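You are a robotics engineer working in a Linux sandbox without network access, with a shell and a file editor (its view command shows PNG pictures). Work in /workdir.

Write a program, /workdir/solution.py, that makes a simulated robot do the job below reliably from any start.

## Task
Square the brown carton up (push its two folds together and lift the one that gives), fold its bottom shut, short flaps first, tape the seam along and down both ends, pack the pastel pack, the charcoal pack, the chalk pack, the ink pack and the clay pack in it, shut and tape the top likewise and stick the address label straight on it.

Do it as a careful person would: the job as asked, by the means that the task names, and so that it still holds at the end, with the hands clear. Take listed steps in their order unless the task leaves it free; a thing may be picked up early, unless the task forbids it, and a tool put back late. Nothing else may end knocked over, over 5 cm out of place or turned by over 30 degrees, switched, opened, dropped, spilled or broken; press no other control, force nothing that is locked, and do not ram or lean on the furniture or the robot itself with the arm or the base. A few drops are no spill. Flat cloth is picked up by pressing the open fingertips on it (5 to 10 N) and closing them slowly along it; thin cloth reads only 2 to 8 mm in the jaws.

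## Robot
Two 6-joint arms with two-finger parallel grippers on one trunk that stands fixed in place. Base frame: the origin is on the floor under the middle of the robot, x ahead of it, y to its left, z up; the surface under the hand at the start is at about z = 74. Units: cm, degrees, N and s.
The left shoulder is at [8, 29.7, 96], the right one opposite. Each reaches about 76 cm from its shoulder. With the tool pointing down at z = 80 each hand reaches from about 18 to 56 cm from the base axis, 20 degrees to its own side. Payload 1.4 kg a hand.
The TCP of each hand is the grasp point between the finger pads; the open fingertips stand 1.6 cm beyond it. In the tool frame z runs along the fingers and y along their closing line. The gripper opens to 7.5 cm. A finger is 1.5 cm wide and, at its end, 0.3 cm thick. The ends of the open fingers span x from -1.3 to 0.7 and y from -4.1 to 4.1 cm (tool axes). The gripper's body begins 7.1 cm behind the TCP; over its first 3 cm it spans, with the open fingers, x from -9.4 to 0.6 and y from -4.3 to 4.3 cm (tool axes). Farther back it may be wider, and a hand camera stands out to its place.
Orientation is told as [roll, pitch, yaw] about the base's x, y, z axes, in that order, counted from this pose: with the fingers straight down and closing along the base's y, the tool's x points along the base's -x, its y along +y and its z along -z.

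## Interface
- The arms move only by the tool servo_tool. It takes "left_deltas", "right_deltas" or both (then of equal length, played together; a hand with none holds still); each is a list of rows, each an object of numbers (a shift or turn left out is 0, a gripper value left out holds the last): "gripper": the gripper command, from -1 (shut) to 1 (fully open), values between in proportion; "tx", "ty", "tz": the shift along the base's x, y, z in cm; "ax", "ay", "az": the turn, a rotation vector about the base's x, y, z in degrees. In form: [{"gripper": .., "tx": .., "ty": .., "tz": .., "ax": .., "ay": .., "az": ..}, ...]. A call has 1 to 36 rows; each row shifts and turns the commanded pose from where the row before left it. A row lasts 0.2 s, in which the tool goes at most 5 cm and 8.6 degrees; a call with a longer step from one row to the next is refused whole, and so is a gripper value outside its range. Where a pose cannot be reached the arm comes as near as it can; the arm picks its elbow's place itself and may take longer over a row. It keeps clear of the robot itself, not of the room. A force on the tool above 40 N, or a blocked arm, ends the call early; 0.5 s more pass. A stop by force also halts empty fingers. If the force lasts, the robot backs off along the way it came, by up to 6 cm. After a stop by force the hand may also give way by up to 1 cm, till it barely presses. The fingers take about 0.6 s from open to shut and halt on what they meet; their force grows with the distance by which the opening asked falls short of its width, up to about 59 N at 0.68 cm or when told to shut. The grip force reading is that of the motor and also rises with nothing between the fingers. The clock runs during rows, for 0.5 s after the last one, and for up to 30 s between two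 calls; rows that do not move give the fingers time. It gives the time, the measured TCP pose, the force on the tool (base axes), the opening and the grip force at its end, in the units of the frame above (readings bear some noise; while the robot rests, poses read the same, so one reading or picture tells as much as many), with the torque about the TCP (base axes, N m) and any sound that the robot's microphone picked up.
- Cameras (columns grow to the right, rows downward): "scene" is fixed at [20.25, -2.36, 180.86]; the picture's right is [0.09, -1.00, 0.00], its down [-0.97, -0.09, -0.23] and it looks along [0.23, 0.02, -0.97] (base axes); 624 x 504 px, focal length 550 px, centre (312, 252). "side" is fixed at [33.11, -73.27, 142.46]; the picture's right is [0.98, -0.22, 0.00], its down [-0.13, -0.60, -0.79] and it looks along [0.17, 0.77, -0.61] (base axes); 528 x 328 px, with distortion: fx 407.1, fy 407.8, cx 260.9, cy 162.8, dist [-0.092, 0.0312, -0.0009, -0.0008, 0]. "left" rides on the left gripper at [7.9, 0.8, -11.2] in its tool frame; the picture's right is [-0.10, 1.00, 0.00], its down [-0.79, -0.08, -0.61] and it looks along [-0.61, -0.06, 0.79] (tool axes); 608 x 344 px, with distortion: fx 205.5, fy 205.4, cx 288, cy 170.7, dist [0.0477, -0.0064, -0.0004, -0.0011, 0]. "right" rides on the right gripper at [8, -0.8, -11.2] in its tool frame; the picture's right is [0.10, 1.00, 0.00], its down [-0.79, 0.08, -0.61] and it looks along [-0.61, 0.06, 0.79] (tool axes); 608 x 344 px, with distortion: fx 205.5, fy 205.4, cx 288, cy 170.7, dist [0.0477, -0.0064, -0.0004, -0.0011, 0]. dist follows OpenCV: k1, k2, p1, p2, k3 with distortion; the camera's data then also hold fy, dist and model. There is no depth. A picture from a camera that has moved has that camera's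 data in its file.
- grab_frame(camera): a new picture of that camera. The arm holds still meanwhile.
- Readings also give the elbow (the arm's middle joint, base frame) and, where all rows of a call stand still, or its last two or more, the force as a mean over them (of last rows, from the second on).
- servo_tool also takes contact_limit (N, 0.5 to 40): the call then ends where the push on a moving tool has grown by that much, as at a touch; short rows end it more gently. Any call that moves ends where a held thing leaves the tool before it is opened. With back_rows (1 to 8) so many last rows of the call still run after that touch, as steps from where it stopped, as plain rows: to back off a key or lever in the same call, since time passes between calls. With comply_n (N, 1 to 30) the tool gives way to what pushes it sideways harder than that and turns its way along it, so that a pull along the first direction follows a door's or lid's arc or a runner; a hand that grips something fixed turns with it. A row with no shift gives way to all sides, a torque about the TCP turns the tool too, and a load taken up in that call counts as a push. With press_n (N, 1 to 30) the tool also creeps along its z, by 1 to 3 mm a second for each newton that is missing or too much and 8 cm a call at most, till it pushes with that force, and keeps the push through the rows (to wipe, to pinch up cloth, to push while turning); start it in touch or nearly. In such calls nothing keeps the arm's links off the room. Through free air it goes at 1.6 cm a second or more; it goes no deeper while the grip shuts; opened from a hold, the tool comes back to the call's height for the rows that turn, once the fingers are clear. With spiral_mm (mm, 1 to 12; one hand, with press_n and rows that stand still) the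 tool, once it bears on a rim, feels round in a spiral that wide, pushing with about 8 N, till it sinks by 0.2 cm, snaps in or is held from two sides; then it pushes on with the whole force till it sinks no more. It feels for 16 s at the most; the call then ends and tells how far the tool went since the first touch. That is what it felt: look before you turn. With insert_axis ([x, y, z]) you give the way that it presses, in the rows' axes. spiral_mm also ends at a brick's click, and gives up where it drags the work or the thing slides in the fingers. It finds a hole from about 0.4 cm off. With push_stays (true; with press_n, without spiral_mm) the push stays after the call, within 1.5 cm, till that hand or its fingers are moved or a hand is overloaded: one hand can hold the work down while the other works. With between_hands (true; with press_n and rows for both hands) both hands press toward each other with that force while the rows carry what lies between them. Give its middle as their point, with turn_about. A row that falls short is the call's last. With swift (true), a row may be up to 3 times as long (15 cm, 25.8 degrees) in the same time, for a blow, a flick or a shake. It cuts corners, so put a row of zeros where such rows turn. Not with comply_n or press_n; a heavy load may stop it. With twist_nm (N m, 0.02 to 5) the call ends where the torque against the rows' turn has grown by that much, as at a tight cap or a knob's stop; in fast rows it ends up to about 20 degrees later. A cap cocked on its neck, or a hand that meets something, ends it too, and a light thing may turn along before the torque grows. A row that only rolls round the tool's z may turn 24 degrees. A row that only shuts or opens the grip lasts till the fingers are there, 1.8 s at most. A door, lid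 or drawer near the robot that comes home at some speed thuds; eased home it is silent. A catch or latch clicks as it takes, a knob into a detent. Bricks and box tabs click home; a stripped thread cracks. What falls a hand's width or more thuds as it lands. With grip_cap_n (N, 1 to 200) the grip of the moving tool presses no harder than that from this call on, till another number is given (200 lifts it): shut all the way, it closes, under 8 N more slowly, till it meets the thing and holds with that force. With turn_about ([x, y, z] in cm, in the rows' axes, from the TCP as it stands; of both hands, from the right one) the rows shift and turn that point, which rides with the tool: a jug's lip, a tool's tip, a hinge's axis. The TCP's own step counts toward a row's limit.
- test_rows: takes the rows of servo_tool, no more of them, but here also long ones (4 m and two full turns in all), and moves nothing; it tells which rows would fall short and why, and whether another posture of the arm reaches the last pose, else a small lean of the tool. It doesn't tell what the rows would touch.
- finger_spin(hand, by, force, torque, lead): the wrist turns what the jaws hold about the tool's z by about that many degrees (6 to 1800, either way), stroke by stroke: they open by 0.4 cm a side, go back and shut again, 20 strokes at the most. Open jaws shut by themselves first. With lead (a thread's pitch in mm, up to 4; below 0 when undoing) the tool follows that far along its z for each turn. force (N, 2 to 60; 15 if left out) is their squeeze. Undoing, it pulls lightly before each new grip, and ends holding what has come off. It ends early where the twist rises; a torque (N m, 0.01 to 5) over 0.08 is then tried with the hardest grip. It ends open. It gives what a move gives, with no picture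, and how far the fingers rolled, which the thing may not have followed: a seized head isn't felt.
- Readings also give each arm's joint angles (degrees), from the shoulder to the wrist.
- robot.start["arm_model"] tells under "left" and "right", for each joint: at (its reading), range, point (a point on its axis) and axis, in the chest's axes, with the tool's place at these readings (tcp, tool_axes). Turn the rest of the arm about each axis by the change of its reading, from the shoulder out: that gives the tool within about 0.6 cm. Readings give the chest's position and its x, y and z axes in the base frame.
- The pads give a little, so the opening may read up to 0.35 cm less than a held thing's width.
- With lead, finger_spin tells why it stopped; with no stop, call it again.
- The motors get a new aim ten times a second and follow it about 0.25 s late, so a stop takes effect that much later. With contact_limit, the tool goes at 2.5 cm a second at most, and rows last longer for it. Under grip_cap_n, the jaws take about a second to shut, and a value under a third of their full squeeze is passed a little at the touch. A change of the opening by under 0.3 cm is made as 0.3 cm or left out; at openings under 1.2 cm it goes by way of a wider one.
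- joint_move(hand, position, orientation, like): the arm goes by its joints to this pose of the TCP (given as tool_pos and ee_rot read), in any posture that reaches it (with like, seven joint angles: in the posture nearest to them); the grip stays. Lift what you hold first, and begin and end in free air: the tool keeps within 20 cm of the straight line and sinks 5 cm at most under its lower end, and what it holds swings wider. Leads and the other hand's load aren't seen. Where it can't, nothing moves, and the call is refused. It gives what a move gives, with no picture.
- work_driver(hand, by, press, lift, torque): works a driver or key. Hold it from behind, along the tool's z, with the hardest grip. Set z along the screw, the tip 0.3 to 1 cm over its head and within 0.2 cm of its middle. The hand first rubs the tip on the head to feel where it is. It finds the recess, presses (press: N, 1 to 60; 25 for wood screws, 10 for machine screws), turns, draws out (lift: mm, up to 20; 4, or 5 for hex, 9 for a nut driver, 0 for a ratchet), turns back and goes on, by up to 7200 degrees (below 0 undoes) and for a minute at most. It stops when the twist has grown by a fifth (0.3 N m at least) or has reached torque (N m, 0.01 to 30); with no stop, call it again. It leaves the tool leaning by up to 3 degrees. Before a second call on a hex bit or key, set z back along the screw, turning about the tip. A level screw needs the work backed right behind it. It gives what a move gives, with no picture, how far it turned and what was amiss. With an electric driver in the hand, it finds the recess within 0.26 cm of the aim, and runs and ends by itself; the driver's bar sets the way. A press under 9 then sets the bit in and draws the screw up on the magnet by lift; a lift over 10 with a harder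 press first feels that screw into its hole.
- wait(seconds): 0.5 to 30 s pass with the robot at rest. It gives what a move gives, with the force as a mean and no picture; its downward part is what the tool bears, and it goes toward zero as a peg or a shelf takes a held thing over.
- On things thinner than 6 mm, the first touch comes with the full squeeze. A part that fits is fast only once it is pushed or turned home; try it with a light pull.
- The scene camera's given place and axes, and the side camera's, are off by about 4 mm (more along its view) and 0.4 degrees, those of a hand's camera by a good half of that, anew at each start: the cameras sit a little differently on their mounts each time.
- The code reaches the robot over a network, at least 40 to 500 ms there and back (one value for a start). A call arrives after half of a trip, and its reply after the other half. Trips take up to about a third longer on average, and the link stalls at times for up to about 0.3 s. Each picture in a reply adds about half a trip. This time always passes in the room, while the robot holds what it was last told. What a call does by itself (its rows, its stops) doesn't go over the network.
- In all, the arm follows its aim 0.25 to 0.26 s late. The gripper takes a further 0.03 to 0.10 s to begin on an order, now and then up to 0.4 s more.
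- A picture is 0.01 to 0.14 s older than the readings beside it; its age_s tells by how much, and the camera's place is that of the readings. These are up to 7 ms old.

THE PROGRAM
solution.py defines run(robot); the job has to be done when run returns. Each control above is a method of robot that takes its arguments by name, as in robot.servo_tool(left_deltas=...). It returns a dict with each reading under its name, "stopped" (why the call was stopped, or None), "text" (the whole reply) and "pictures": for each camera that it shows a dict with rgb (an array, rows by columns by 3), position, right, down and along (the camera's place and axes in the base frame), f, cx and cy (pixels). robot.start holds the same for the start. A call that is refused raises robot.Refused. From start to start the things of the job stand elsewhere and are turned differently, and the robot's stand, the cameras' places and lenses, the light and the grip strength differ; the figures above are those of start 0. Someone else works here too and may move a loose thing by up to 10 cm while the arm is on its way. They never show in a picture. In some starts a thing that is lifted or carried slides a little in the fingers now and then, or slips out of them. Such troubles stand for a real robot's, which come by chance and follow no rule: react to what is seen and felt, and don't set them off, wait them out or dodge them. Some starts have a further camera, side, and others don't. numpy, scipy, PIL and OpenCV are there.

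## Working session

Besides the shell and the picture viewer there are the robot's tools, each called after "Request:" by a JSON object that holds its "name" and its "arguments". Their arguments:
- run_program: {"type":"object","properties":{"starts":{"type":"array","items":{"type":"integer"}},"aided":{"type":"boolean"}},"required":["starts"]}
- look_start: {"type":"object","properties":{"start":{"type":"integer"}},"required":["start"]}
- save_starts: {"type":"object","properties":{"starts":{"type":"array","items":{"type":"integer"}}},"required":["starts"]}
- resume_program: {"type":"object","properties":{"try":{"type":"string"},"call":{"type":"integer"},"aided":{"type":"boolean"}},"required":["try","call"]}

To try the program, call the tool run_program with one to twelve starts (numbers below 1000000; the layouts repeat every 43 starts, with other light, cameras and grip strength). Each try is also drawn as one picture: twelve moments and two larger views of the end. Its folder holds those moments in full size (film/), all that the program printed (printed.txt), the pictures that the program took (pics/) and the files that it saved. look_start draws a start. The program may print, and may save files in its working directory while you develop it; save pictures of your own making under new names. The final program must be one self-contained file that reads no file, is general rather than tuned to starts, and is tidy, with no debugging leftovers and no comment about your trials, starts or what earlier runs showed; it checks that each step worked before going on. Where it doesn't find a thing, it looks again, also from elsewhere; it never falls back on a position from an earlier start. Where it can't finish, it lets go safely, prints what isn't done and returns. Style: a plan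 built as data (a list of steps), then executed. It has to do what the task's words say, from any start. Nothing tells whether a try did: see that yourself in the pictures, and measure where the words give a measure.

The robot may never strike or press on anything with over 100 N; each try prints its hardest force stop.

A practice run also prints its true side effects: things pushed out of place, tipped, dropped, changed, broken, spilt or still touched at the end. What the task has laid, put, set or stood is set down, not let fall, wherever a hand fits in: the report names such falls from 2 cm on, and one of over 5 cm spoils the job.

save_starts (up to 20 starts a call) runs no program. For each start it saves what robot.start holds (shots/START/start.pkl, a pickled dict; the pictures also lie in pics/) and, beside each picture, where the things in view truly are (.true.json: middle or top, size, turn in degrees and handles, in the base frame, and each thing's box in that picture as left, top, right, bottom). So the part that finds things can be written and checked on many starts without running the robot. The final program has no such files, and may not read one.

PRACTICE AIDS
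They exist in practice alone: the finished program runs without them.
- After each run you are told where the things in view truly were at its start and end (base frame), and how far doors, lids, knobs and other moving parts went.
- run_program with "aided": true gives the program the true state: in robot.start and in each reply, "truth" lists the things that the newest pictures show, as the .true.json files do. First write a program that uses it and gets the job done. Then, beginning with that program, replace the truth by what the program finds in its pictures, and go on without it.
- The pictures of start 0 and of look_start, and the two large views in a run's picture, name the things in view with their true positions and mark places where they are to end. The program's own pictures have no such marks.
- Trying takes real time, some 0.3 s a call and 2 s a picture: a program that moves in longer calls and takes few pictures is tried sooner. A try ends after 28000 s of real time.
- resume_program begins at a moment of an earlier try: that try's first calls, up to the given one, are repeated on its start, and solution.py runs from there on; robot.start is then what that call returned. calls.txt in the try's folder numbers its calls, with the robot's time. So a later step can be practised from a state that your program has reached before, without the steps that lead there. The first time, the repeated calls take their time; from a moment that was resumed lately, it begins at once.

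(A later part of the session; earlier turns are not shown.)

```bash
cd /workdir/dev; for f in s_e.py s_f.py s_g.py s_h.py s_i.py showcol.py; do echo "#### $f"; cat $f; done
```

```text
#### s_e.py
from s_d import *
ROLLER=V(23.5,-3.5,0); ROLL=V(13,2.6,0); COM=V(11,1,0)
PLAIN=(V(1.5,0,-0.8),DOWN); FLIPPED=(V(5,0,-0.8),np.diag([1.,-1,-1]))
GUNBALLS=np.array([(13,2.6,0,5.5),(23.3,-3,1.3,1.8),(23.3,-3,-1.3,1.8),(19.5,0,0,2.7)]+[(x,0,0,1.5) for x in (-5,-2,1,4)])
def compose(a,b): return a[0]+a[1]@b[0],a[1]@b[1]
def inv(a): return -a[1].T@a[0],a[1].T
def local(grasp,p): return grasp[1].T@(p-grasp[0])
def carrying(pose,grasp,force=np.zeros(3)):
    h='right'; q=inverse(h,*pose)[0]
    a=inverse(h,*pushing(h,pose,local(grasp,COM),4.5*Z))[0]; b=inverse(h,*pushing(h,pose,local(grasp,ROLLER),force))[0]
    return forward(h,np.clip(a+b-q,JOINT_LOW+1,JOINT_HIGH-1))[:2]
def take_gun(g,G,grasp):
    h='right'; P=compose(G,grasp); g.solids.pop('gun',None); g.solids['gun']=block(G[0]+G[1]@V(16,1.5,0),(9,6.5,2.9),G[1])
    g.travel(h,shifted(P,Z*6),width=6,hold=1); g.settle(h,P[0]+Z*6,0.3,1); g.shift(h,-Z*6,speed=2,hold=1); g.settle(h,P[0],0.25); g.show(h,'at handle'); g.grip(h,0); g.show(h,'shut')
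    del g.solids['gun']; g.load[h]=np.array([(*local(grasp,b[:3]),b[3]) for b in GUNBALLS])
    g.line(h,carrying(shifted(P,Z*2.5),grasp),speed=1,hold=1); g.show(h,'lifted')
def put_gun(g,G,grasp):
    h='right'; P=compose(G,grasp)
    g.line(h,carrying(shifted(P,Z*2.5),grasp),speed=2,spin=5); g.line(h,shifted(P,Z*0.2),speed=0.6,hold=1); g.show(h,'down')
    g.grip(h,6); g.load[h]=np.zeros((0,4)); g.shift(h,Z*6)
def gun_truth(g,cam='right'):
    g.pic(cam,'gun'); t=g.truth['red tape gun']; print('gun',t['handles'],t['yaw'],t['tilt']); return V(*t['handles'][0]),turn(Z,t['yaw'])
def work(c,yaw,top,s,dz,e,side=0):
    t,B=axes(yaw); x=-(cos(e)*t+sin(e)*Z); R=frame(np.cross(Z,t),x)
    return compose(placing(ROLLER,V(*c[:2],top+dz)+t*s+B*side,R),FLIPPED)
def roller(g,c,yaw,top):
    t,B=axes(yaw); d=g.spot('right',local(FLIPPED,ROLLER))-V(*c[:2],top); x=g.pose('right')[1][:,0]
    return V(d@t,d[2],d@B,np.degrees(np.arctan2(-x[2],-x@t)))
def gun_aim(c,yaw,top,s,dz,e,ft=0,fz=0,side=0):
    h='right'; t,B=axes(yaw); pose=work(c,yaw,top,s,dz,e,side); q=inverse(h,*pose)[0]
    a=inverse(h,*pushing(h,pose,local(FLIPPED,COM),2.5*Z))[0]; b=inverse(h,*pushing(h,pose,local(FLIPPED,ROLLER),ft*t+fz*Z))[0]
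    return forward(h,np.clip(a+b-q,JOINT_LOW+1,JOINT_HIGH-1))[:2]
#### s_f.py
import s_e
from s_e import *
TIP=V(0,0,1.6)
FLIPPED=s_e.FLIPPED=(V(5,0,-0.8),turn(Y,-25)@np.diag([1.,-1,-1]))
def sq_pose(h,c,yaw,z,out=0,lean=52,side=0):
    A,B=axes(yaw); a=A*SIDE[h]; d=turn(Z,yaw if h=='left' else min(yaw,100))@X*SIDE[h]
    R=frame(-d*sin(lean)-Z*cos(lean),d)
    if h=='right': R=turn(d,10)@R
    return placing(TIP,V(*c[:2],z)+a*(11.4+0.6+out)+B*side,R)
def sq_aim(h,c,yaw,z,F,**k): return pushing(h,sq_pose(h,c,yaw,z,**k),TIP,-axes(yaw)[0]*SIDE[h]*F)
def carton(g,c,yaw,top=96): g.solids['carton']=block((c[0],c[1],(74+top)/2),(11.4,7.9,(top-74)/2),turn(Z,yaw))
def steer(g,c,yaw,z,c2,yaw2,F=4):
    for h in SIDE: g.travel(h,sq_pose(h,c,yaw,z,2.5),width=7.5 if h=='left' else 0,hold=1)
    g.follow({h:[sq_aim(h,c,yaw,z,0),sq_aim(h,c,yaw,z,F)] for h in SIDE},speed=1,hold=1); g.box('squeezed')
    for h in SIDE: g.show(h)
    g.follow({h:[sq_aim(h,V(*c[:2])+f*(V(*c2[:2])-c[:2]),yaw+f*(yaw2-yaw),z,F) for f in np.linspace(0.2,1,5)] for h in SIDE},speed=1.2,spin=4,hold=2); g.box('steered')
    g.follow({h:[sq_aim(h,c2,yaw2,z,0),sq_pose(h,c2,yaw2,z,3)] for h in SIDE},speed=1.2); return g.box('free')
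def anchor_pose(c,yaw,top,up,s=0,b=3):
    t,B=axes(yaw); d=turn(Z,yaw+120)@X
    return placing(TIP,V(*c[:2],top+0.4+up)+s*t+b*B,frame(d*sin(50)-Z*cos(50),-d)@turn(Z,270))
def roller(g,c,yaw,top):
    t,B=axes(yaw); d=g.spot('right',local(FLIPPED,ROLLER))-V(*c[:2],top); x=g.pose('right')[1]@FLIPPED[1].T@X
    return V(d@t,d[2],d@B,np.degrees(np.arctan2(-x[2],-x@t)))
def hold_seam(g,c,yaw,zh,F=18,at=7):
    h='left'; P=lambda up: seam_pose(c,yaw,zh,up,at=at,lean=40)
    g.travel(h,P(8),width=7.5,hold=1); g.line(h,P(4.5),hold=1); g.settle(h,P(4.5)[0]); g.box('over')
    for up,f,w in ((3,6,7.5),(2,10,6),(1,13,4.5),(0,F,4)):
        g.line(h,pushing(h,P(up),LT,-Z*f),width=w,speed=1)
    g.show(h)
def tape1(g,c,yaw,top):
    h='right'; t,B=axes(yaw); side=0
    def go(*pts,pic=False,speed=0.8):
        nonlocal side
        g.line(h,*[gun_aim(c,yaw,top,*p,side=side) for p in pts],speed=speed,spin=4); r=roller(g,c,yaw,top); side=np.clip(side-0.6*r[2],-2,2)
        print('want',pts[-1],'got',r.round(1),'F',(g.force(h)@t).round(1),g.force(h)[2],end=' '); g.box('')
        if pic: g.pic('scene','t'); g.pic('left','t')
    return go
def eye_pose(g,h,eye,target,high=22):
    s=SIDE[h]; Rc=Rotation.from_matrix(np.array([(-0.10*s,1,0),(-0.79,-0.08*s,-0.61),(-0.61,-0.06*s,0.79)]).T).as_matrix(); best=[]
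    for a in range(0,360,15):
        R=frame(target-eye,X+Z)@turn(Z,a)@turn(X,-high)@Rc.T; P=placing(V(7.9,0.8*s,-11.2),eye,R); q,m=inverse(h,*P)
        best.append((min(m,20)+5*min(g.clearance(h,q,0),4),a,P))
    return max(best,key=lambda x:x[0])
def look(g,h,eye,target,name='v'):
    b=eye_pose(g,h,eye,target); 
    if b[0]<22: print('poor look',b[0]); return
    g.travel(h,b[2],width=0 if not len(g.load[h]) else None,hold=1); return g.pic(h,name)
def true_roller(g,c,yaw,top):
    t,B=axes(yaw); g.call('grab_frame',camera='right'); T=g.truth['red tape gun']; H=V(*T['handles'][0])-V(*c[:2],top); d=V(*T['centre'])-V(*T['handles'][0])
    z=complex(d@t,d[2]); z=z/abs(z)*np.sqrt(max(9.51**2-(d@B)**2,1))*np.exp(1j*np.radians(18.9))*23.76/9.51
    return V(H@t+z.real,H[2]+z.imag,H@B+2.5*d@B,np.degrees(np.angle(-z))-8.47)
#### s_g.py
from s_f import *
def piv(h,c,yaw,z,phi,out=0,rho=-30,lean=54):
    A,B=axes(yaw); a=A*SIDE[h]
    R=turn(A,-phi)@frame(-a*sin(lean)-Z*cos(lean),a)@turn(Z,rho*SIDE[h])
    return placing(TIP,V(*c[:2],z)+a*(11.7+out),R)
def piv_aim(h,c,yaw,z,phi,F,up=0): return pushing(h,piv(h,c,yaw,z,phi),TIP,-axes(yaw)[0]*SIDE[h]*F+up*Z)
def flip(g,c,yaw,z=82.2,F=6):
    for h in SIDE: g.travel(h,piv(h,c,yaw,z,10,2.5),width=0,hold=1)
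    for h in SIDE: g.settle(h,piv(h,c,yaw,z,10,2.5)[0],0.2,1)
    def both(*a,**k):
        g.follow({h:[piv_aim(h,*x) for x in a] for h in SIDE},**k); g.box(str(a[-1][2:])); print('     tips',[(g.spot(h,TIP)-V(*c[:2],0)).round(1) for h in SIDE])
    both((c,yaw,z,10,0),(c,yaw,z,10,F),speed=1,hold=1); g.pic('scene')
    c,yaw=V(43,0),90
    both((c,yaw,z+0.5,-10,F),speed=1,hold=1)
    both((c,yaw,z+8,-10,F,0.5),speed=1.2,hold=1); g.pic('scene')
    for phi in (20,45,65): both((c,yaw,z+8,phi,F,0.5),spin=5,hold=2); g.pic('scene')
    g.wait(2); g.box('waited'); g.save('hung',(c,yaw))
    both((c,yaw,87,65,F),speed=0.8); both((c,yaw,85,45,F),speed=0.8); both((c,yaw,83,30,F),speed=0.8); g.pic('scene')
    g.follow({h:[piv(h,c,yaw,83,30),piv(h,c,yaw,83,30,3)] for h in SIDE},speed=1.2); return g.box('free')
def spit(c,yaw,z,tilt,dl,roll,F,out=0,rho=-50,lean=52):
    A,B=axes(yaw); a=A*cos(tilt)+Z*sin(tilt); up=Z*cos(tilt)-A*sin(tilt); m=V(*c[:2],z)
    zt=-a*cos(dl)-up*sin(dl); L=placing(TIP,m+a*(11.4+0.6*sin(dl)+out),frame(zt,up)@turn(Z,180-roll))
    Ar=axes(min(yaw,95))[0]
    R=placing(TIP,m-a*(11.7+out),turn(Ar,-10)@frame(Ar*sin(lean)-Z*cos(lean),-Ar)@turn(Z,-rho))
    w=0.45*Z*(F>0)
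    return {'left':pushing('left',L,TIP,-a*F+w),'right':pushing('right',R,TIP,a*F+w)}
def flip2(g,c,yaw,z=84.8,F=12):
    for h,P in spit(c,yaw,z,0,36,0,0,2.5).items():
        g.travel(h,P,width=7.5 if h=='left' else 0,hold=1); g.settle(h,P[0],0.2,1)
    def both(*a,**k):
        P=[spit(*x) for x in a]
        g.follow({h:[p[h] for p in P] for h in SIDE},**k); g.box(str(a[-1][2:])); print('     tips',[(g.spot(h,TIP)-V(*c[:2],0)).round(1) for h in SIDE])
    both((c,yaw,z,0,36,0,0),(c,yaw,z,0,36,0,F),speed=1,hold=1); g.pic('scene')
    c,yaw=V(42,0),88
    both((c,yaw,z+1,0,36,0,F),speed=1,hold=1)
    both((c,yaw,91.5,17,0,0,F),speed=1.2,spin=4,hold=1); g.pic('scene')
    for r in (0,60,120): both(*[(c,yaw,91.5,17,0,r+d,F) for d in (20,40,60)],spin=6); g.pic('scene')
    both((c,yaw,85,0,36,180,F),speed=1.2,spin=4); both((c,yaw,165.85-z-0.3,0,36,180,F),speed=0.8,hold=1); g.pic('scene')
    both((c,yaw,165.85-z,0,36,180,0),(c,yaw,165.85-z,0,36,180,0,3),speed=1.2); return g.box('free')
def stroke(g,c,yaw,z,home,z2,F=14,first=True):
    P=lambda h,c,yaw,z,phi,out=0: piv(h,c,yaw,z,phi,out,rho=-45)
    for h in SIDE: g.travel(h,P(h,c,yaw,z,45,2.5),width=0,hold=1)
    for h in SIDE: g.settle(h,P(h,c,yaw,z,45,2.5)[0],0.2,1)
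    def both(*a,**k):
        g.follow({h:[pushing(h,P(h,*x[:4]),TIP,-axes(x[1])[0]*SIDE[h]*x[4]+0.45*Z*(x[2]>86)) for x in a] for h in SIDE},**k); g.box(str(a[-1][2:])); print('     tips',[(g.spot(h,TIP)-V(*c[:2],0)).round(1) for h in SIDE])
    both((c,yaw,z,45,0),(c,yaw,z,45,F),speed=1,hold=1); g.pic('scene')
    c,yaw=home,90
    both((c,yaw,z+2,45,F),speed=1,spin=4)
    both((c,yaw,90,25,F),speed=1,spin=4); both((c,yaw,90,-28,F),spin=5,hold=1); g.pic('scene')
    both((c,yaw,z2,-28,F),speed=0.8,hold=1); g.pic('scene')
    g.follow({h:[P(h,c,yaw,z2,-28),P(h,c,yaw,z2,-28,3)] for h in SIDE},speed=1.2); return g.box('free')
def flip3(g,c,yaw,home,z=82.6,F=10):
    P=lambda h,c,yaw,z,phi,out=0: piv(h,c,yaw,z,phi,out,rho=-35)
    for h in SIDE: g.travel(h,P(h,c,yaw,z,20,2.5),width=0,hold=1)
    for h in SIDE: g.settle(h,P(h,c,yaw,z,20,2.5)[0],0.2,1)
    def both(*a,**k):
        g.follow({h:[pushing(h,P(h,*x[:4]),TIP,-axes(x[1])[0]*SIDE[h]*x[4]+0.45*Z*(x[2]>86)) for x in a] for h in SIDE},**k); g.box(str(a[-1][2:])); print('     tips',[(g.spot(h,TIP)-V(*c[:2],0)).round(1) for h in SIDE])
    both((c,yaw,z,20,0),(c,yaw,z,20,5),speed=1,hold=1)
    c,yaw=home,92
    both((c,yaw,z,20,5),speed=1,spin=4); both((c,yaw,z,20,F),speed=1)
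    both((c,yaw,90,20,F),speed=1,spin=4); both((c,yaw,90,-20,F),spin=5,hold=3); both((c,yaw,90,0,F),spin=5,hold=1); g.pic('scene')
    both((c,yaw,82.5,0,F),speed=0.8,hold=1);
    both((c,yaw,82.5,0,4),speed=0.8,hold=1);
    g.follow({h:[P(h,c,yaw,82.8,0),P(h,c,yaw,82.8,0,3)] for h in SIDE},speed=1.2); return g.box('free')
#### s_h.py
from s_g import *
def label_pose(front,yaw,depth,pitch=0,roll=90):
    d=turn(Z,yaw)@X; z=d*cos(pitch)-Z*sin(pitch)
    return placing(V(0,0,0.8),front+d*(depth-0.8),frame(z,-Z)@turn(Z,roll))
#### s_i.py
from s_h import *
PACKS={'pastel':(5.6,8.5,2.4),'charcoal':(4,10,2.2),'chalk':(5.2,8.2,2.8),'ink':(4.2,6.2,4),'clay':(4.5,7,2.4)}
PAD=V(-0.3,0,0.9)
def pack_pose(top,yaw,pitch=0,roll=0): return placing(PAD,top-Z*1.0,turn(Z,yaw)@turn(X,roll)@turn(Y,-pitch)@DOWN)
def see_pack(g,name):
    g.call('grab_frame',camera='scene'); t=g.truth[name+' pack']; return V(*t['centre'][:2],t['foot_top_z'][1]),t['yaw']+90
def grasps(g,name,top,yaw):
    out=[]
    for flip in (0,180):
        for pitch in range(-50,51,5):
            for roll in (0,8,-8,15,-15):
                P=pack_pose(top,yaw+flip,pitch,roll); q,m=inverse('left',*P); q2,m2=inverse('left',*backed(P,4))
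                if min(m,m2)>7:
                    c=g.clearance('left',q,PACKS[name][0]+2,ignore=(name,'table'))
                    out.append((abs(pitch)+2*abs(roll)+30*max(0,0.5-c)+0.3*max(0,20-m),yaw+flip,pitch,roll))
    return sorted(out)
def seize(g,name,top,yaw,pitch,roll,cap=12):
    P=pack_pose(top,yaw,pitch,roll); w=min(PACKS[name][0]+2.4,7.5)
    g.travel('left',backed(P,4),width=w,hold=1); g.settle('left',backed(P,4)[0],0.3,1); g.line('left',shifted(g.aim['left'],4*P[1][:,2]),speed=1.5,hold=1); g.settle('left',P[0],0.3,1)
    g.grip('left',0,grip_cap_n=cap); g.show('left','seized'); print('   grip',g.reading['left_finger_force'])
def rel(g,name,c,yaw):
    t=g.truth[name+' pack']; A,B=axes(yaw); d=V(*t['centre'])-V(*c[:2],74.8); print('   ',name,'s %.1f b %.1f z %.1f yaw %d tilt %d'%(d@A,d@B,t['foot_top_z'][0],wrap(t['yaw']+90-yaw,180),t['tilt']))
def stow(g,name,c,yaw,b,floor,across=False):
    h='left'; A,B=axes(yaw); w,l,t=PACKS[name]; top=floor+t; ty=yaw-90 if across else yaw-180; roll=0 if across else -10*np.sign(b)
    P=lambda s,b,z,pitch=0,roll=0: pack_pose(V(*c[:2],z)+A*s+B*b,ty,pitch,-roll)
    def reach(s,b,z):
        for tilt in range(0,40,3):
            for Pq in (P(s,b,z),):
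                out=unit((Pq[0]-arm_base(h))*(1,1,0)); R=turn(np.cross(Z,out),-tilt)@Pq[1]; Q=placing(PAD,Pq[0]+Pq[1]@PAD,R)
                if inverse(h,*Q)[1]>5: return Q
    g.load[h]=np.array([(x,0,t/2,2.8) for x in (-2.2,2.2)])
    g.line(h,backed(g.aim[h],4),speed=2)
    s0,b0=(0,b) if across else (2,0.3*b)
    g.travel(h,reach(s0,b0,94.5+t),hold=1,ignore=(name,))
    g.line(h,reach(s0,b0,91),reach(s0,b0,86.5),speed=2,hold=1); g.settle(h,reach(s0,b0,86.5)[0],0.3,1); g.pic(h,name); g.box('over')
    off=g.aim[h][0]-g.pose(h)[0]
    way=[P(0,b,top+1.5)] if across else [P(s0,b0,max(83.2,top+2.5)),P(0,b,max(min(top+3,83),top+1.5),0,roll),P(0,b,top+1.2,0,roll)]
    g.line(h,*[shifted(p,off*(1,1,0)) for p in way],speed=1.2,spin=5,hold=1); g.settle(h,way[-1][0],0.3,1); g.show(h,'in'); g.box('in'); g.pic(h,name)
    g.shift(h,-Z*1.4,speed=0.7,hold=1); g.show(h,'down'); g.call('grab_frame',camera=h); rel(g,name,c,yaw)
    g.grip(h,w+0.9); g.load[h]=np.zeros((0,4))
    g.line(h,backed(g.aim[h],2.5),*([] if across else [P(1,b0,max(83.2,top+3))]),reach(s0,b0,87),reach(s0,b0,96),speed=2)
    g.travel(h,(V(28,24,96),turn(Z,30)@DOWN)); c2,y2=g.box('after'); rel(g,name,c2,y2); g.pic('scene',name); return c2,y2
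#### showcol.py
from dv import *
PAL=dict(mat=(230,190,150),grey=(140,140,140),brown=(40,90,150),orange=(0,150,255),yellow=(0,255,255),red=(0,0,255),green=(0,200,0),blue=(200,0,0),dark=(0,0,0),white=(255,255,255),hidden=(200,0,200))
def paint(v): return np.array([PAL[c] for c in COLOURS],'u1')[v.colours]
def fake(S):
    return Rig(type('R',(),{'start':S}))
def shot(n): return pickle.load(open(f'/workdir/shots/{n}/start.pkl','rb'))
def sheet(ims,cols,out='/workdir/v/a.png',scale=1):
    h=max(i.shape[0] for i in ims); w=max(i.shape[1] for i in ims); ims=[np.pad(i,((0,h-i.shape[0]),(0,w-i.shape[1]),(0,0))) for i in ims]
    while len(ims)%cols: ims.append(ims[0]*0)
    a=np.vstack([np.hstack(ims[i:i+cols]) for i in range(0,len(ims),cols)]); cv2.imwrite(out,cv2.resize(a,None,fx=scale,fy=scale,interpolation=cv2.INTER_AREA if scale<1 else cv2.INTER_NEAREST))
if __name__=='__main__':
    ims=[]
    for a in sys.argv[1:]:
        n,cam=a.split(':'); S=shot(int(n)); t=time.time(); v=View(S['pictures'][cam],fake(S)); print(time.time()-t); ims+=[v.rgb[:,:,::-1],paint(v)]
    sheet(ims,4,scale=0.62)
def load(f):
    D=pickle.load(open(f,'rb')); g=Job(type('R',(),{'start':D['r']})); cam=f[:-4].split('_')[-1]
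    g.truth={t['name']:t for t in D.get('truth') or []}; g.places=D.get('places',{}); g.offset=D.get('offset',0); g.aim=D['aim']
    return g,View(D['P'],g,g.offset if cam=='scene' else 0)
def draw(v,parts,im,col=(0,255,0)):
    for p in parts: cv2.polylines(im,[cv2.convexHull((v.project(p)*16).astype('i4'))],True,col,1,cv2.LINE_AA,4)
def bgr(v): return v.rgb[:,:,::-1].copy()
```

```bash
cd /workdir/runs; for r in 025 028 044 045 049 050 063 069 071 073 075 076 078; do d=$(ls -d ${r}_start* | head -1); echo "#### $d"; cat $d/solution.py | grep -v '^import sys'; done; cat ../dev/rig.py | sed -n 1,121p | grep -n "def push" -A12
```

```text
#### 025_start16
from rig import *
from stage_a import square
def run(robot):
    g=Rig(robot); g.verbose=False
    try:
        for hh in (0.3,0.15,0.5):
            g.call('grab_frame',camera='scene'); T=g.truth['brown carton']
            if square(g,T['centre'],T['yaw'],hh=hh,dx={16:4,4:2}.get(start_no(),0)): break
    finally: g.done()
#### 028_start39
from rig import *
from lay import things
from stage_a2 import bend
def run(robot):
    n=start_no(); g=resume(robot,f'025_start{n}/ck_gave.pkl'); g.verbose=False
    try:
        T=things(n)['brown carton']; bend(g,T['centre'],T['yaw'],{33:74.13,39:73.97}[n])
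    finally: g.done()
#### 044_start39
from s_c import *
def run(robot):
    g=old(robot,'037_start39/ck_up.pkl'); g.world()
    c,yaw=g.box('start')
    shorts(g,c,yaw-2,91.3)
    g.wait(5); g.box('later')
    g.save('short')
#### 045_start39
from s_d import *
def run(robot):
    g,_=resume(robot,'044_start39/ck_short.pkl')
    c,yaw=V(38.9,-0.5,86.6),105
    g.grip('right',5); g.line('right',hold_long('right',c,yaw,91.3,-2)); c,yaw=g.box('let go')
    c,yaw=longs(g,c,yaw+1,91.3)
    g.save('roof',(c,yaw))
    g.solids['carton']=block((c[0],c[1],85),(11.3,7.8,11),turn(Z,yaw))
    g.shift('right',V(0,-8,4))
    hold_seam(g,c,yaw,91.3); g.pic('scene'); g.pic('left')
    g.save('seam',(c,yaw))
#### 049_start39
from s_f import *
def run(robot):
    g,(c,yaw)=resume(robot,'045_start39/ck_roof.pkl')
    c,yaw=g.box('roof'); carton(g,c,yaw); g.solids['shirt']=block((50,-56,76),(10,10,3))
    c,yaw=steer(g,c,yaw,87,(41,-2),145); carton(g,c,yaw); g.save('steered',(c,yaw))
    G=(V(33.2,-34.6,76.9),turn(Z,13))
    take_gun(g,G,PLAIN)
    G=placing(ROLL,V(46,-30,76.9),turn(Z,52)); put_gun(g,G,PLAIN); G2=gun_truth(g); print(G[0])
    take_gun(g,G2,FLIPPED); gun_truth(g)
    g.shift('right',Z*6)
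    hold_seam(g,c,yaw,91.3); c,yaw=g.box('held'); carton(g,c,yaw,92)
    g.travel('right',gun_aim(c,yaw,91.85,-16,-4.5,72),hold=2); g.show('right','ready'); print(roller(g,c,yaw,91.85))
    gun_truth(g); g.pic('scene'); g.pic('left')
    g.save('gun',(c,yaw))
#### 050_start39
from s_f import *
def run(robot):
    g,(c,yaw)=resume(robot,'049_start39/ck_steered.pkl'); top=91.85
    g.follow({h:[shifted(g.aim[h],Z*11+axes(yaw)[0]*SIDE[h])] for h in SIDE})
    hold_seam(g,c,yaw,91.3); c,yaw=g.box('held'); carton(g,c,yaw,92)
    G=(V(33.2,-34.6,76.9),turn(Z,13))
    take_gun(g,G,PLAIN)
    G=placing(ROLL,V(46,-30,76.9),turn(Z,54)); put_gun(g,G,PLAIN); G2=gun_truth(g)
    take_gun(g,G2,FLIPPED)
    g.shift('right',Z*6)
    g.travel('right',gun_aim(c,yaw,top,-17,-4.5,72),hold=2); g.show('right','ready'); print(roller(g,c,yaw,top))
    g.save('gun',(c,yaw))
    go=tape1(g,c,yaw,top)
    go((-15,-4.5,72),pic=True); go((-12.6,-4.5,72,3),(-12.6,-4.5,72,7)); go((-12.6,-4.5,72,4,2),(-12.6,-2,72,4,3.5)); go((-12.6,0,72,3,3.5)); go((-12.2,0.9,72,3,1),(-11.4,1.2,72,3,-3),pic=True)
    go((-8,1.2,72,3.5,-5)); go((-4,1.2,70,3.5,-5),pic=True); go((-4,1.2,70,0,-6))
    g.save('half',(c,yaw))
    g.line('left',seam_pose(c,yaw,91.3,0.3,at=7,lean=40),seam_pose(c,yaw,91.3,3,at=7,lean=40),speed=1.5); g.box('left off')
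    g.line('left',anchor_pose(c,yaw,top,3),width=0,hold=1); g.settle('left',anchor_pose(c,yaw,top,3)[0],0.3,1)
    g.line('left',anchor_pose(c,yaw,top,0),pushing('left',anchor_pose(c,yaw,top,0),TIP,-18*Z),speed=1.5); g.show('left'); g.box('anchored')
    go((1,1.2,64,3.5,-5)); go((6,1.2,57,3.5,-5),pic=True); go((10,1.2,50,3.5,-5))
    g.save('far',(c,yaw))
#### 063_start39
from s_f import *
def run(robot):
    g,(c,yaw)=resume(robot,'060_start39/ck_anch.pkl'); top=91.85; t,B=axes(yaw); h='right'
    def go(*pts,pic=False,speed=0.8):
        g.line(h,*[gun_aim(c,yaw,top,*p,side=1.0) for p in pts],speed=speed,spin=4); r=roller(g,c,yaw,top); n=g.n
        print(n,'want',V(*pts[-1]),'got',r.round(1),'true',true_roller(g,c,yaw,top).round(1),'F',(g.force(h)@t).round(1),g.force(h)[2]); return r
    go((7,1.2,38,0,-5)); s=7
    for i in range(12):
        s+=0.8; r=go((s,1.2,38,0,-5))
        if r[1]<0.2: break
    go((11.5,1.2,38,0,0)); go((10.8,0,38,-4,0)); go((10.8,0,38,-10,0))
    for dz in (-1,-2,-3,-4,-5): go((10.8,dz,38,-10,0))
    go((10.8,-5,55,-7,0)); go((17,-3,60,0,0),(19,7,55,0,0))
    g.line('left',anchor_pose(c,yaw,top,0),anchor_pose(c,yaw,top,5,b=8),speed=2)
    C=V(*c[:2],88); b=eye_pose(g,'left',C+t*22+B*21+Z*6,C+t*12); g.line('left',b[2],hold=1); g.pic('left','v')
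#### 069_start39
from s_g import *
def run(robot):
    g,(c,yaw)=resume(robot,'064_start39/ck_turned.pkl')
    z=86.5
    def trial(c,yaw,phi,rho,lean,F):
        P=lambda h,z,out=0: piv(h,c,yaw,z,phi,out,rho=rho,lean=lean)
        for h in SIDE: g.travel(h,P(h,z,2),width=0,hold=1)
        def both(z,F,**k): g.follow({h:[pushing(h,P(h,z),TIP,-axes(yaw)[0]*SIDE[h]*F)] for h in SIDE},speed=1,**k)
        both(z,0); both(z,F,hold=1); s='phi %d rho %d lean %d F %d:'%(phi,rho,lean,F)
        for dz in (0,2.5,4.5,4.5):
            both(z+dz,F,hold=1); cc,_=g.box(None); s+='  tips %.1f box %.1f F %.0f'%(np.mean([g.spot(h,TIP)[2] for h in SIDE]),cc[2],g.force('left')[1])
        print(s); both(z-0.5,F); g.follow({h:[P(h,z),P(h,z,2)] for h in SIDE},speed=1.2); return g.box(None)
    P=lambda h,c,yaw,z,phi,out=0: piv(h,c,yaw,z,phi,out,rho=-35)
    for h in SIDE: g.travel(h,P(h,c,yaw,z,20,2.5),width=0,hold=1)
    g.follow({h:[pushing(h,P(h,*x[:4]),TIP,-axes(x[1])[0]*SIDE[h]*x[4]) for x in ((c,yaw,z,20,0),(c,yaw,z,20,5),(V(41,0),90,z,20,5),(V(41,0),90,z,20,0))] for h in SIDE},speed=1,spin=4)
    g.follow({h:[P(h,V(41,0),90,z,20,2)] for h in SIDE}); c,yaw=g.box('start'); carton(g,c,yaw,92); g.save('straight',(c,yaw))
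    for a in ((20,-35,54,10),(20,-35,54,10),(0,0,54,10),(0,-90,40,10),(0,-90,60,10),(0,-60,70,10),(20,-35,54,5)): c,yaw=trial(c,yaw,*a); carton(g,c,yaw,92)
#### 071_start39
from s_g import *
def run(robot):
    g,(c,yaw)=resume(robot,'069_start39/ck_straight.pkl')
    z,F=82.6,7
    P=lambda h,c,yaw,z,phi,out=0: piv(h,c,yaw,z,phi,out,rho=-70,lean=42)
    for h in SIDE: print(h,[int(inverse(h,*P(h,c,yaw,zz,ph))[1]) for zz in (82.6,90) for ph in (40,20,0,-20,-40)])
    for h in SIDE: g.travel(h,P(h,c,yaw,z,20,2.5),width=0,hold=1)
    for h in SIDE: g.settle(h,P(h,c,yaw,z,20,2.5)[0],0.2,1)
    def both(*a,**k):
        g.follow({h:[pushing(h,P(h,*x[:4]),TIP,-axes(x[1])[0]*SIDE[h]*x[4]+0.45*Z*(x[2]>86)) for x in a] for h in SIDE},**k); g.box(str(a[-1][2:])); print('     tips',[(g.spot(h,TIP)-V(*c[:2],0)).round(1) for h in SIDE])
    both((c,yaw,z,20,0),(c,yaw,z,20,F),speed=1,hold=1)
    c,yaw=V(41,0),90
    both((c,yaw,z,20,F),speed=1,spin=4)
    both((c,yaw,90,20,F),speed=1,spin=4); both((c,yaw,90,-20,F),spin=5,hold=3); both((c,yaw,90,0,F),spin=5,hold=1); g.pic('scene')
    both((c,yaw,82.3,0,F),speed=0.8,hold=1);
    g.follow({h:[P(h,c,yaw,82.6,0),P(h,c,yaw,82.6,0,3)] for h in SIDE},speed=1.2); return g.box('free')
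#### 073_start39
from s_h import *
def run(robot):
    g,(c,yaw)=resume(robot,'069_start39/ck_straight.pkl'); h='right'
    g.pic('scene'); L=g.truth['address label']
    ly=L['yaw']+90; d=turn(Z,ly)@X; front=V(*L['centre'])-5.7*d
    carton(g,c,yaw,92)
    g.travel('left',(V(30,25,98),DOWN),width=0)
    P=lambda dd,p=28: label_pose(front,ly,dd,p,-90)
    g.travel(h,P(-2),width=4.5,hold=1); g.settle(h,P(-2)[0]); g.pic(h,'before')
    g.line(h,P(1.7),speed=1,hold=1); g.settle(h,P(1.7)[0]); g.show(h); g.pic(h,'at'); g.save('at_label',(c,yaw,front,ly))
    g.grip(h,0); g.show(h); g.pic(h,'shut'); print(g.truth['address label'])
    for k in (2,5,9,13):
        g.line(h,shifted(P(1.7),-d*k*0.7+Z*k*0.7),speed=1,hold=1); g.show(h); g.pic(h,'pull'); print(g.truth['address label'])
    g.pic('side'); g.save('has_label',(c,yaw,front,ly))
#### 075_start39
from s_h import *
def run(robot):
    g,(c,yaw,front,ly)=resume(robot,'073_start39/ck_has_label.pkl'); h='right'
    c,yaw=g.box(''); carton(g,c,yaw,92); top=91.85; yaw=30; A,B=axes(yaw)
    def lab(tag):
        g.pic('side',tag); g.pic(h,tag); L=g.truth['address label']; d=V(*L['centre'])-V(*c[:2],top); print(tag,'label s %.1f b %.1f up %.2f'%(d@A,d@B,d[2]),L['yaw'],L['tilt'],L['foot_top_z'],'F',g.force(h),'tip up',(g.spot(h,TIP)[2]-top).round(1))
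    P=lambda s,up,p=30: label_pose(V(*c[:2],top+up)+A*s,yaw,1.7,p,-90)
    print([inverse(h,*P(-5.7,u))[1].round() for u in (12,6,1)])
    g.load[h]=np.array([(x,0,z,1.5) for x in (-2.5,2.5) for z in (3,7,10)]); g.line(h,shifted(g.aim[h],Z*12-X*4))
    g.travel(h,P(-3.5,10),hold=1); g.settle(h,P(-3.5,10)[0]); lab('over')
    g.line(h,P(-3.5,6.5),speed=1,hold=1); lab('touch')
    g.line(h,P(-5.2,3.5),speed=1,hold=1); lab('half')
    g.line(h,P(-5.7,1.2),speed=1,hold=1); lab('down'); g.save('label_down',(c,yaw))
    g.line(h,P(-5.7,1.8),width=1.6,hold=3); lab('open')
    g.line(h,P(-8.5,2.2),speed=0.6,hold=1); lab('back')
    g.line(h,P(-12.5,3),speed=1,hold=1); lab('back2')
#### 076_start39
from s_h import *
def run(robot):
    g,(c,yaw)=resume(robot,'075_start39/ck_label_down.pkl'); h='right'
    top=91.85; A,B=axes(yaw); g.load[h]=np.zeros((0,4))
    def lab(tag):
        g.pic('side',tag); L=g.truth['address label']; d=V(*L['centre'])-V(*c[:2],top); print(tag,'label s %.1f b %.1f up %.2f'%(d@A,d@B,d[2]),L['yaw'],L['tilt'],L['foot_top_z'],'F',g.force(h),g.force('left'))
    P=lambda s,up,p=30: label_pose(V(*c[:2],top+up)+A*s,yaw,1.7,p,-90)
    d=turn(Z,-60)@X
    Q=lambda s,up,b=0: placing(TIP,V(*c[:2],top+up)+A*s+B*b,frame(d*sin(40)-Z*cos(40),-d))
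    def press(s,F=8,b=0):
        g.line('left',Q(s,1.5,b),speed=1.5); g.line('left',Q(s,0,b),pushing('left',Q(s,0,b),TIP,-Z*F),speed=1,hold=3)
    g.travel('left',Q(4,4),width=0,hold=1); press(4); lab('pressed')
    g.line(h,P(-5.7,1.8),width=1.6,hold=3); lab('open')
    g.line(h,P(-8.5,2.2),speed=0.6,hold=1); lab('back')
    g.line(h,P(-12.5,3),speed=1,hold=1); lab('back2')
    g.line('left',Q(4,3)); lab('off')
    for s in (1.3,-1.3,-4): press(s); g.line('left',Q(s,3)); lab('p%d'%s)
    g.line('left',Q(-4,8,-8)); g.wait(5); lab('end')
#### 078_start39
from s_i import *
def run(robot):
    g,(c,yaw)=resume(robot,'077_start39/ck_ready.pkl')
    for name,b,floor in (('pastel',3.7,74.8),('charcoal',-3.7,74.8),('chalk',-3.7,77.0)):
        top,py=see_pack(g,name); G=grasps(g,name,top,py); print(name,G[:2])
        seize(g,name,top,*G[0][1:]); g.solids.pop(name)
        c,yaw=stow(g,name,c,yaw,b,floor); carton(g,c,yaw,92.5); g.save(name,(c,yaw))
96:    def push(s,h,p,R,F,at=None,M=(0,0,0)):
97-        a=s.arm[h]; q,e=a.ik(V(*p),R,s.q(h))
98-        J=a.jac(q,V(*p)+R[:,2]*1.4 if at is None else at); J[:3]/=100
99-        return a.fk(q+np.degrees(J.T@np.r_[F,M]/V(80,80,80,10,10,10)))
100-    def wait(s,t):
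101-        s.call('wait',seconds=t); s.rec('wait')
102-    def pic(s,cam,name=None):
103-        r=s.call('grab_frame',camera=cam); P=r['pictures'][cam]
104-        s.k+=1; name=f'p{s.k:02d}_{name or ""}_{cam}'
105-        cv2.imwrite(name+'.png',P['rgb'][:,:,::-1])
106-        pickle.dump(dict(P=P,r={k:v for k,v in s.r.items() if k not in('pictures','arm_model')},truth=r.get('truth'),cmd=dict(s.cmd)),open(name+'.pkl','wb'))
107-        return P
108-    def carton(s,cam=None):
```

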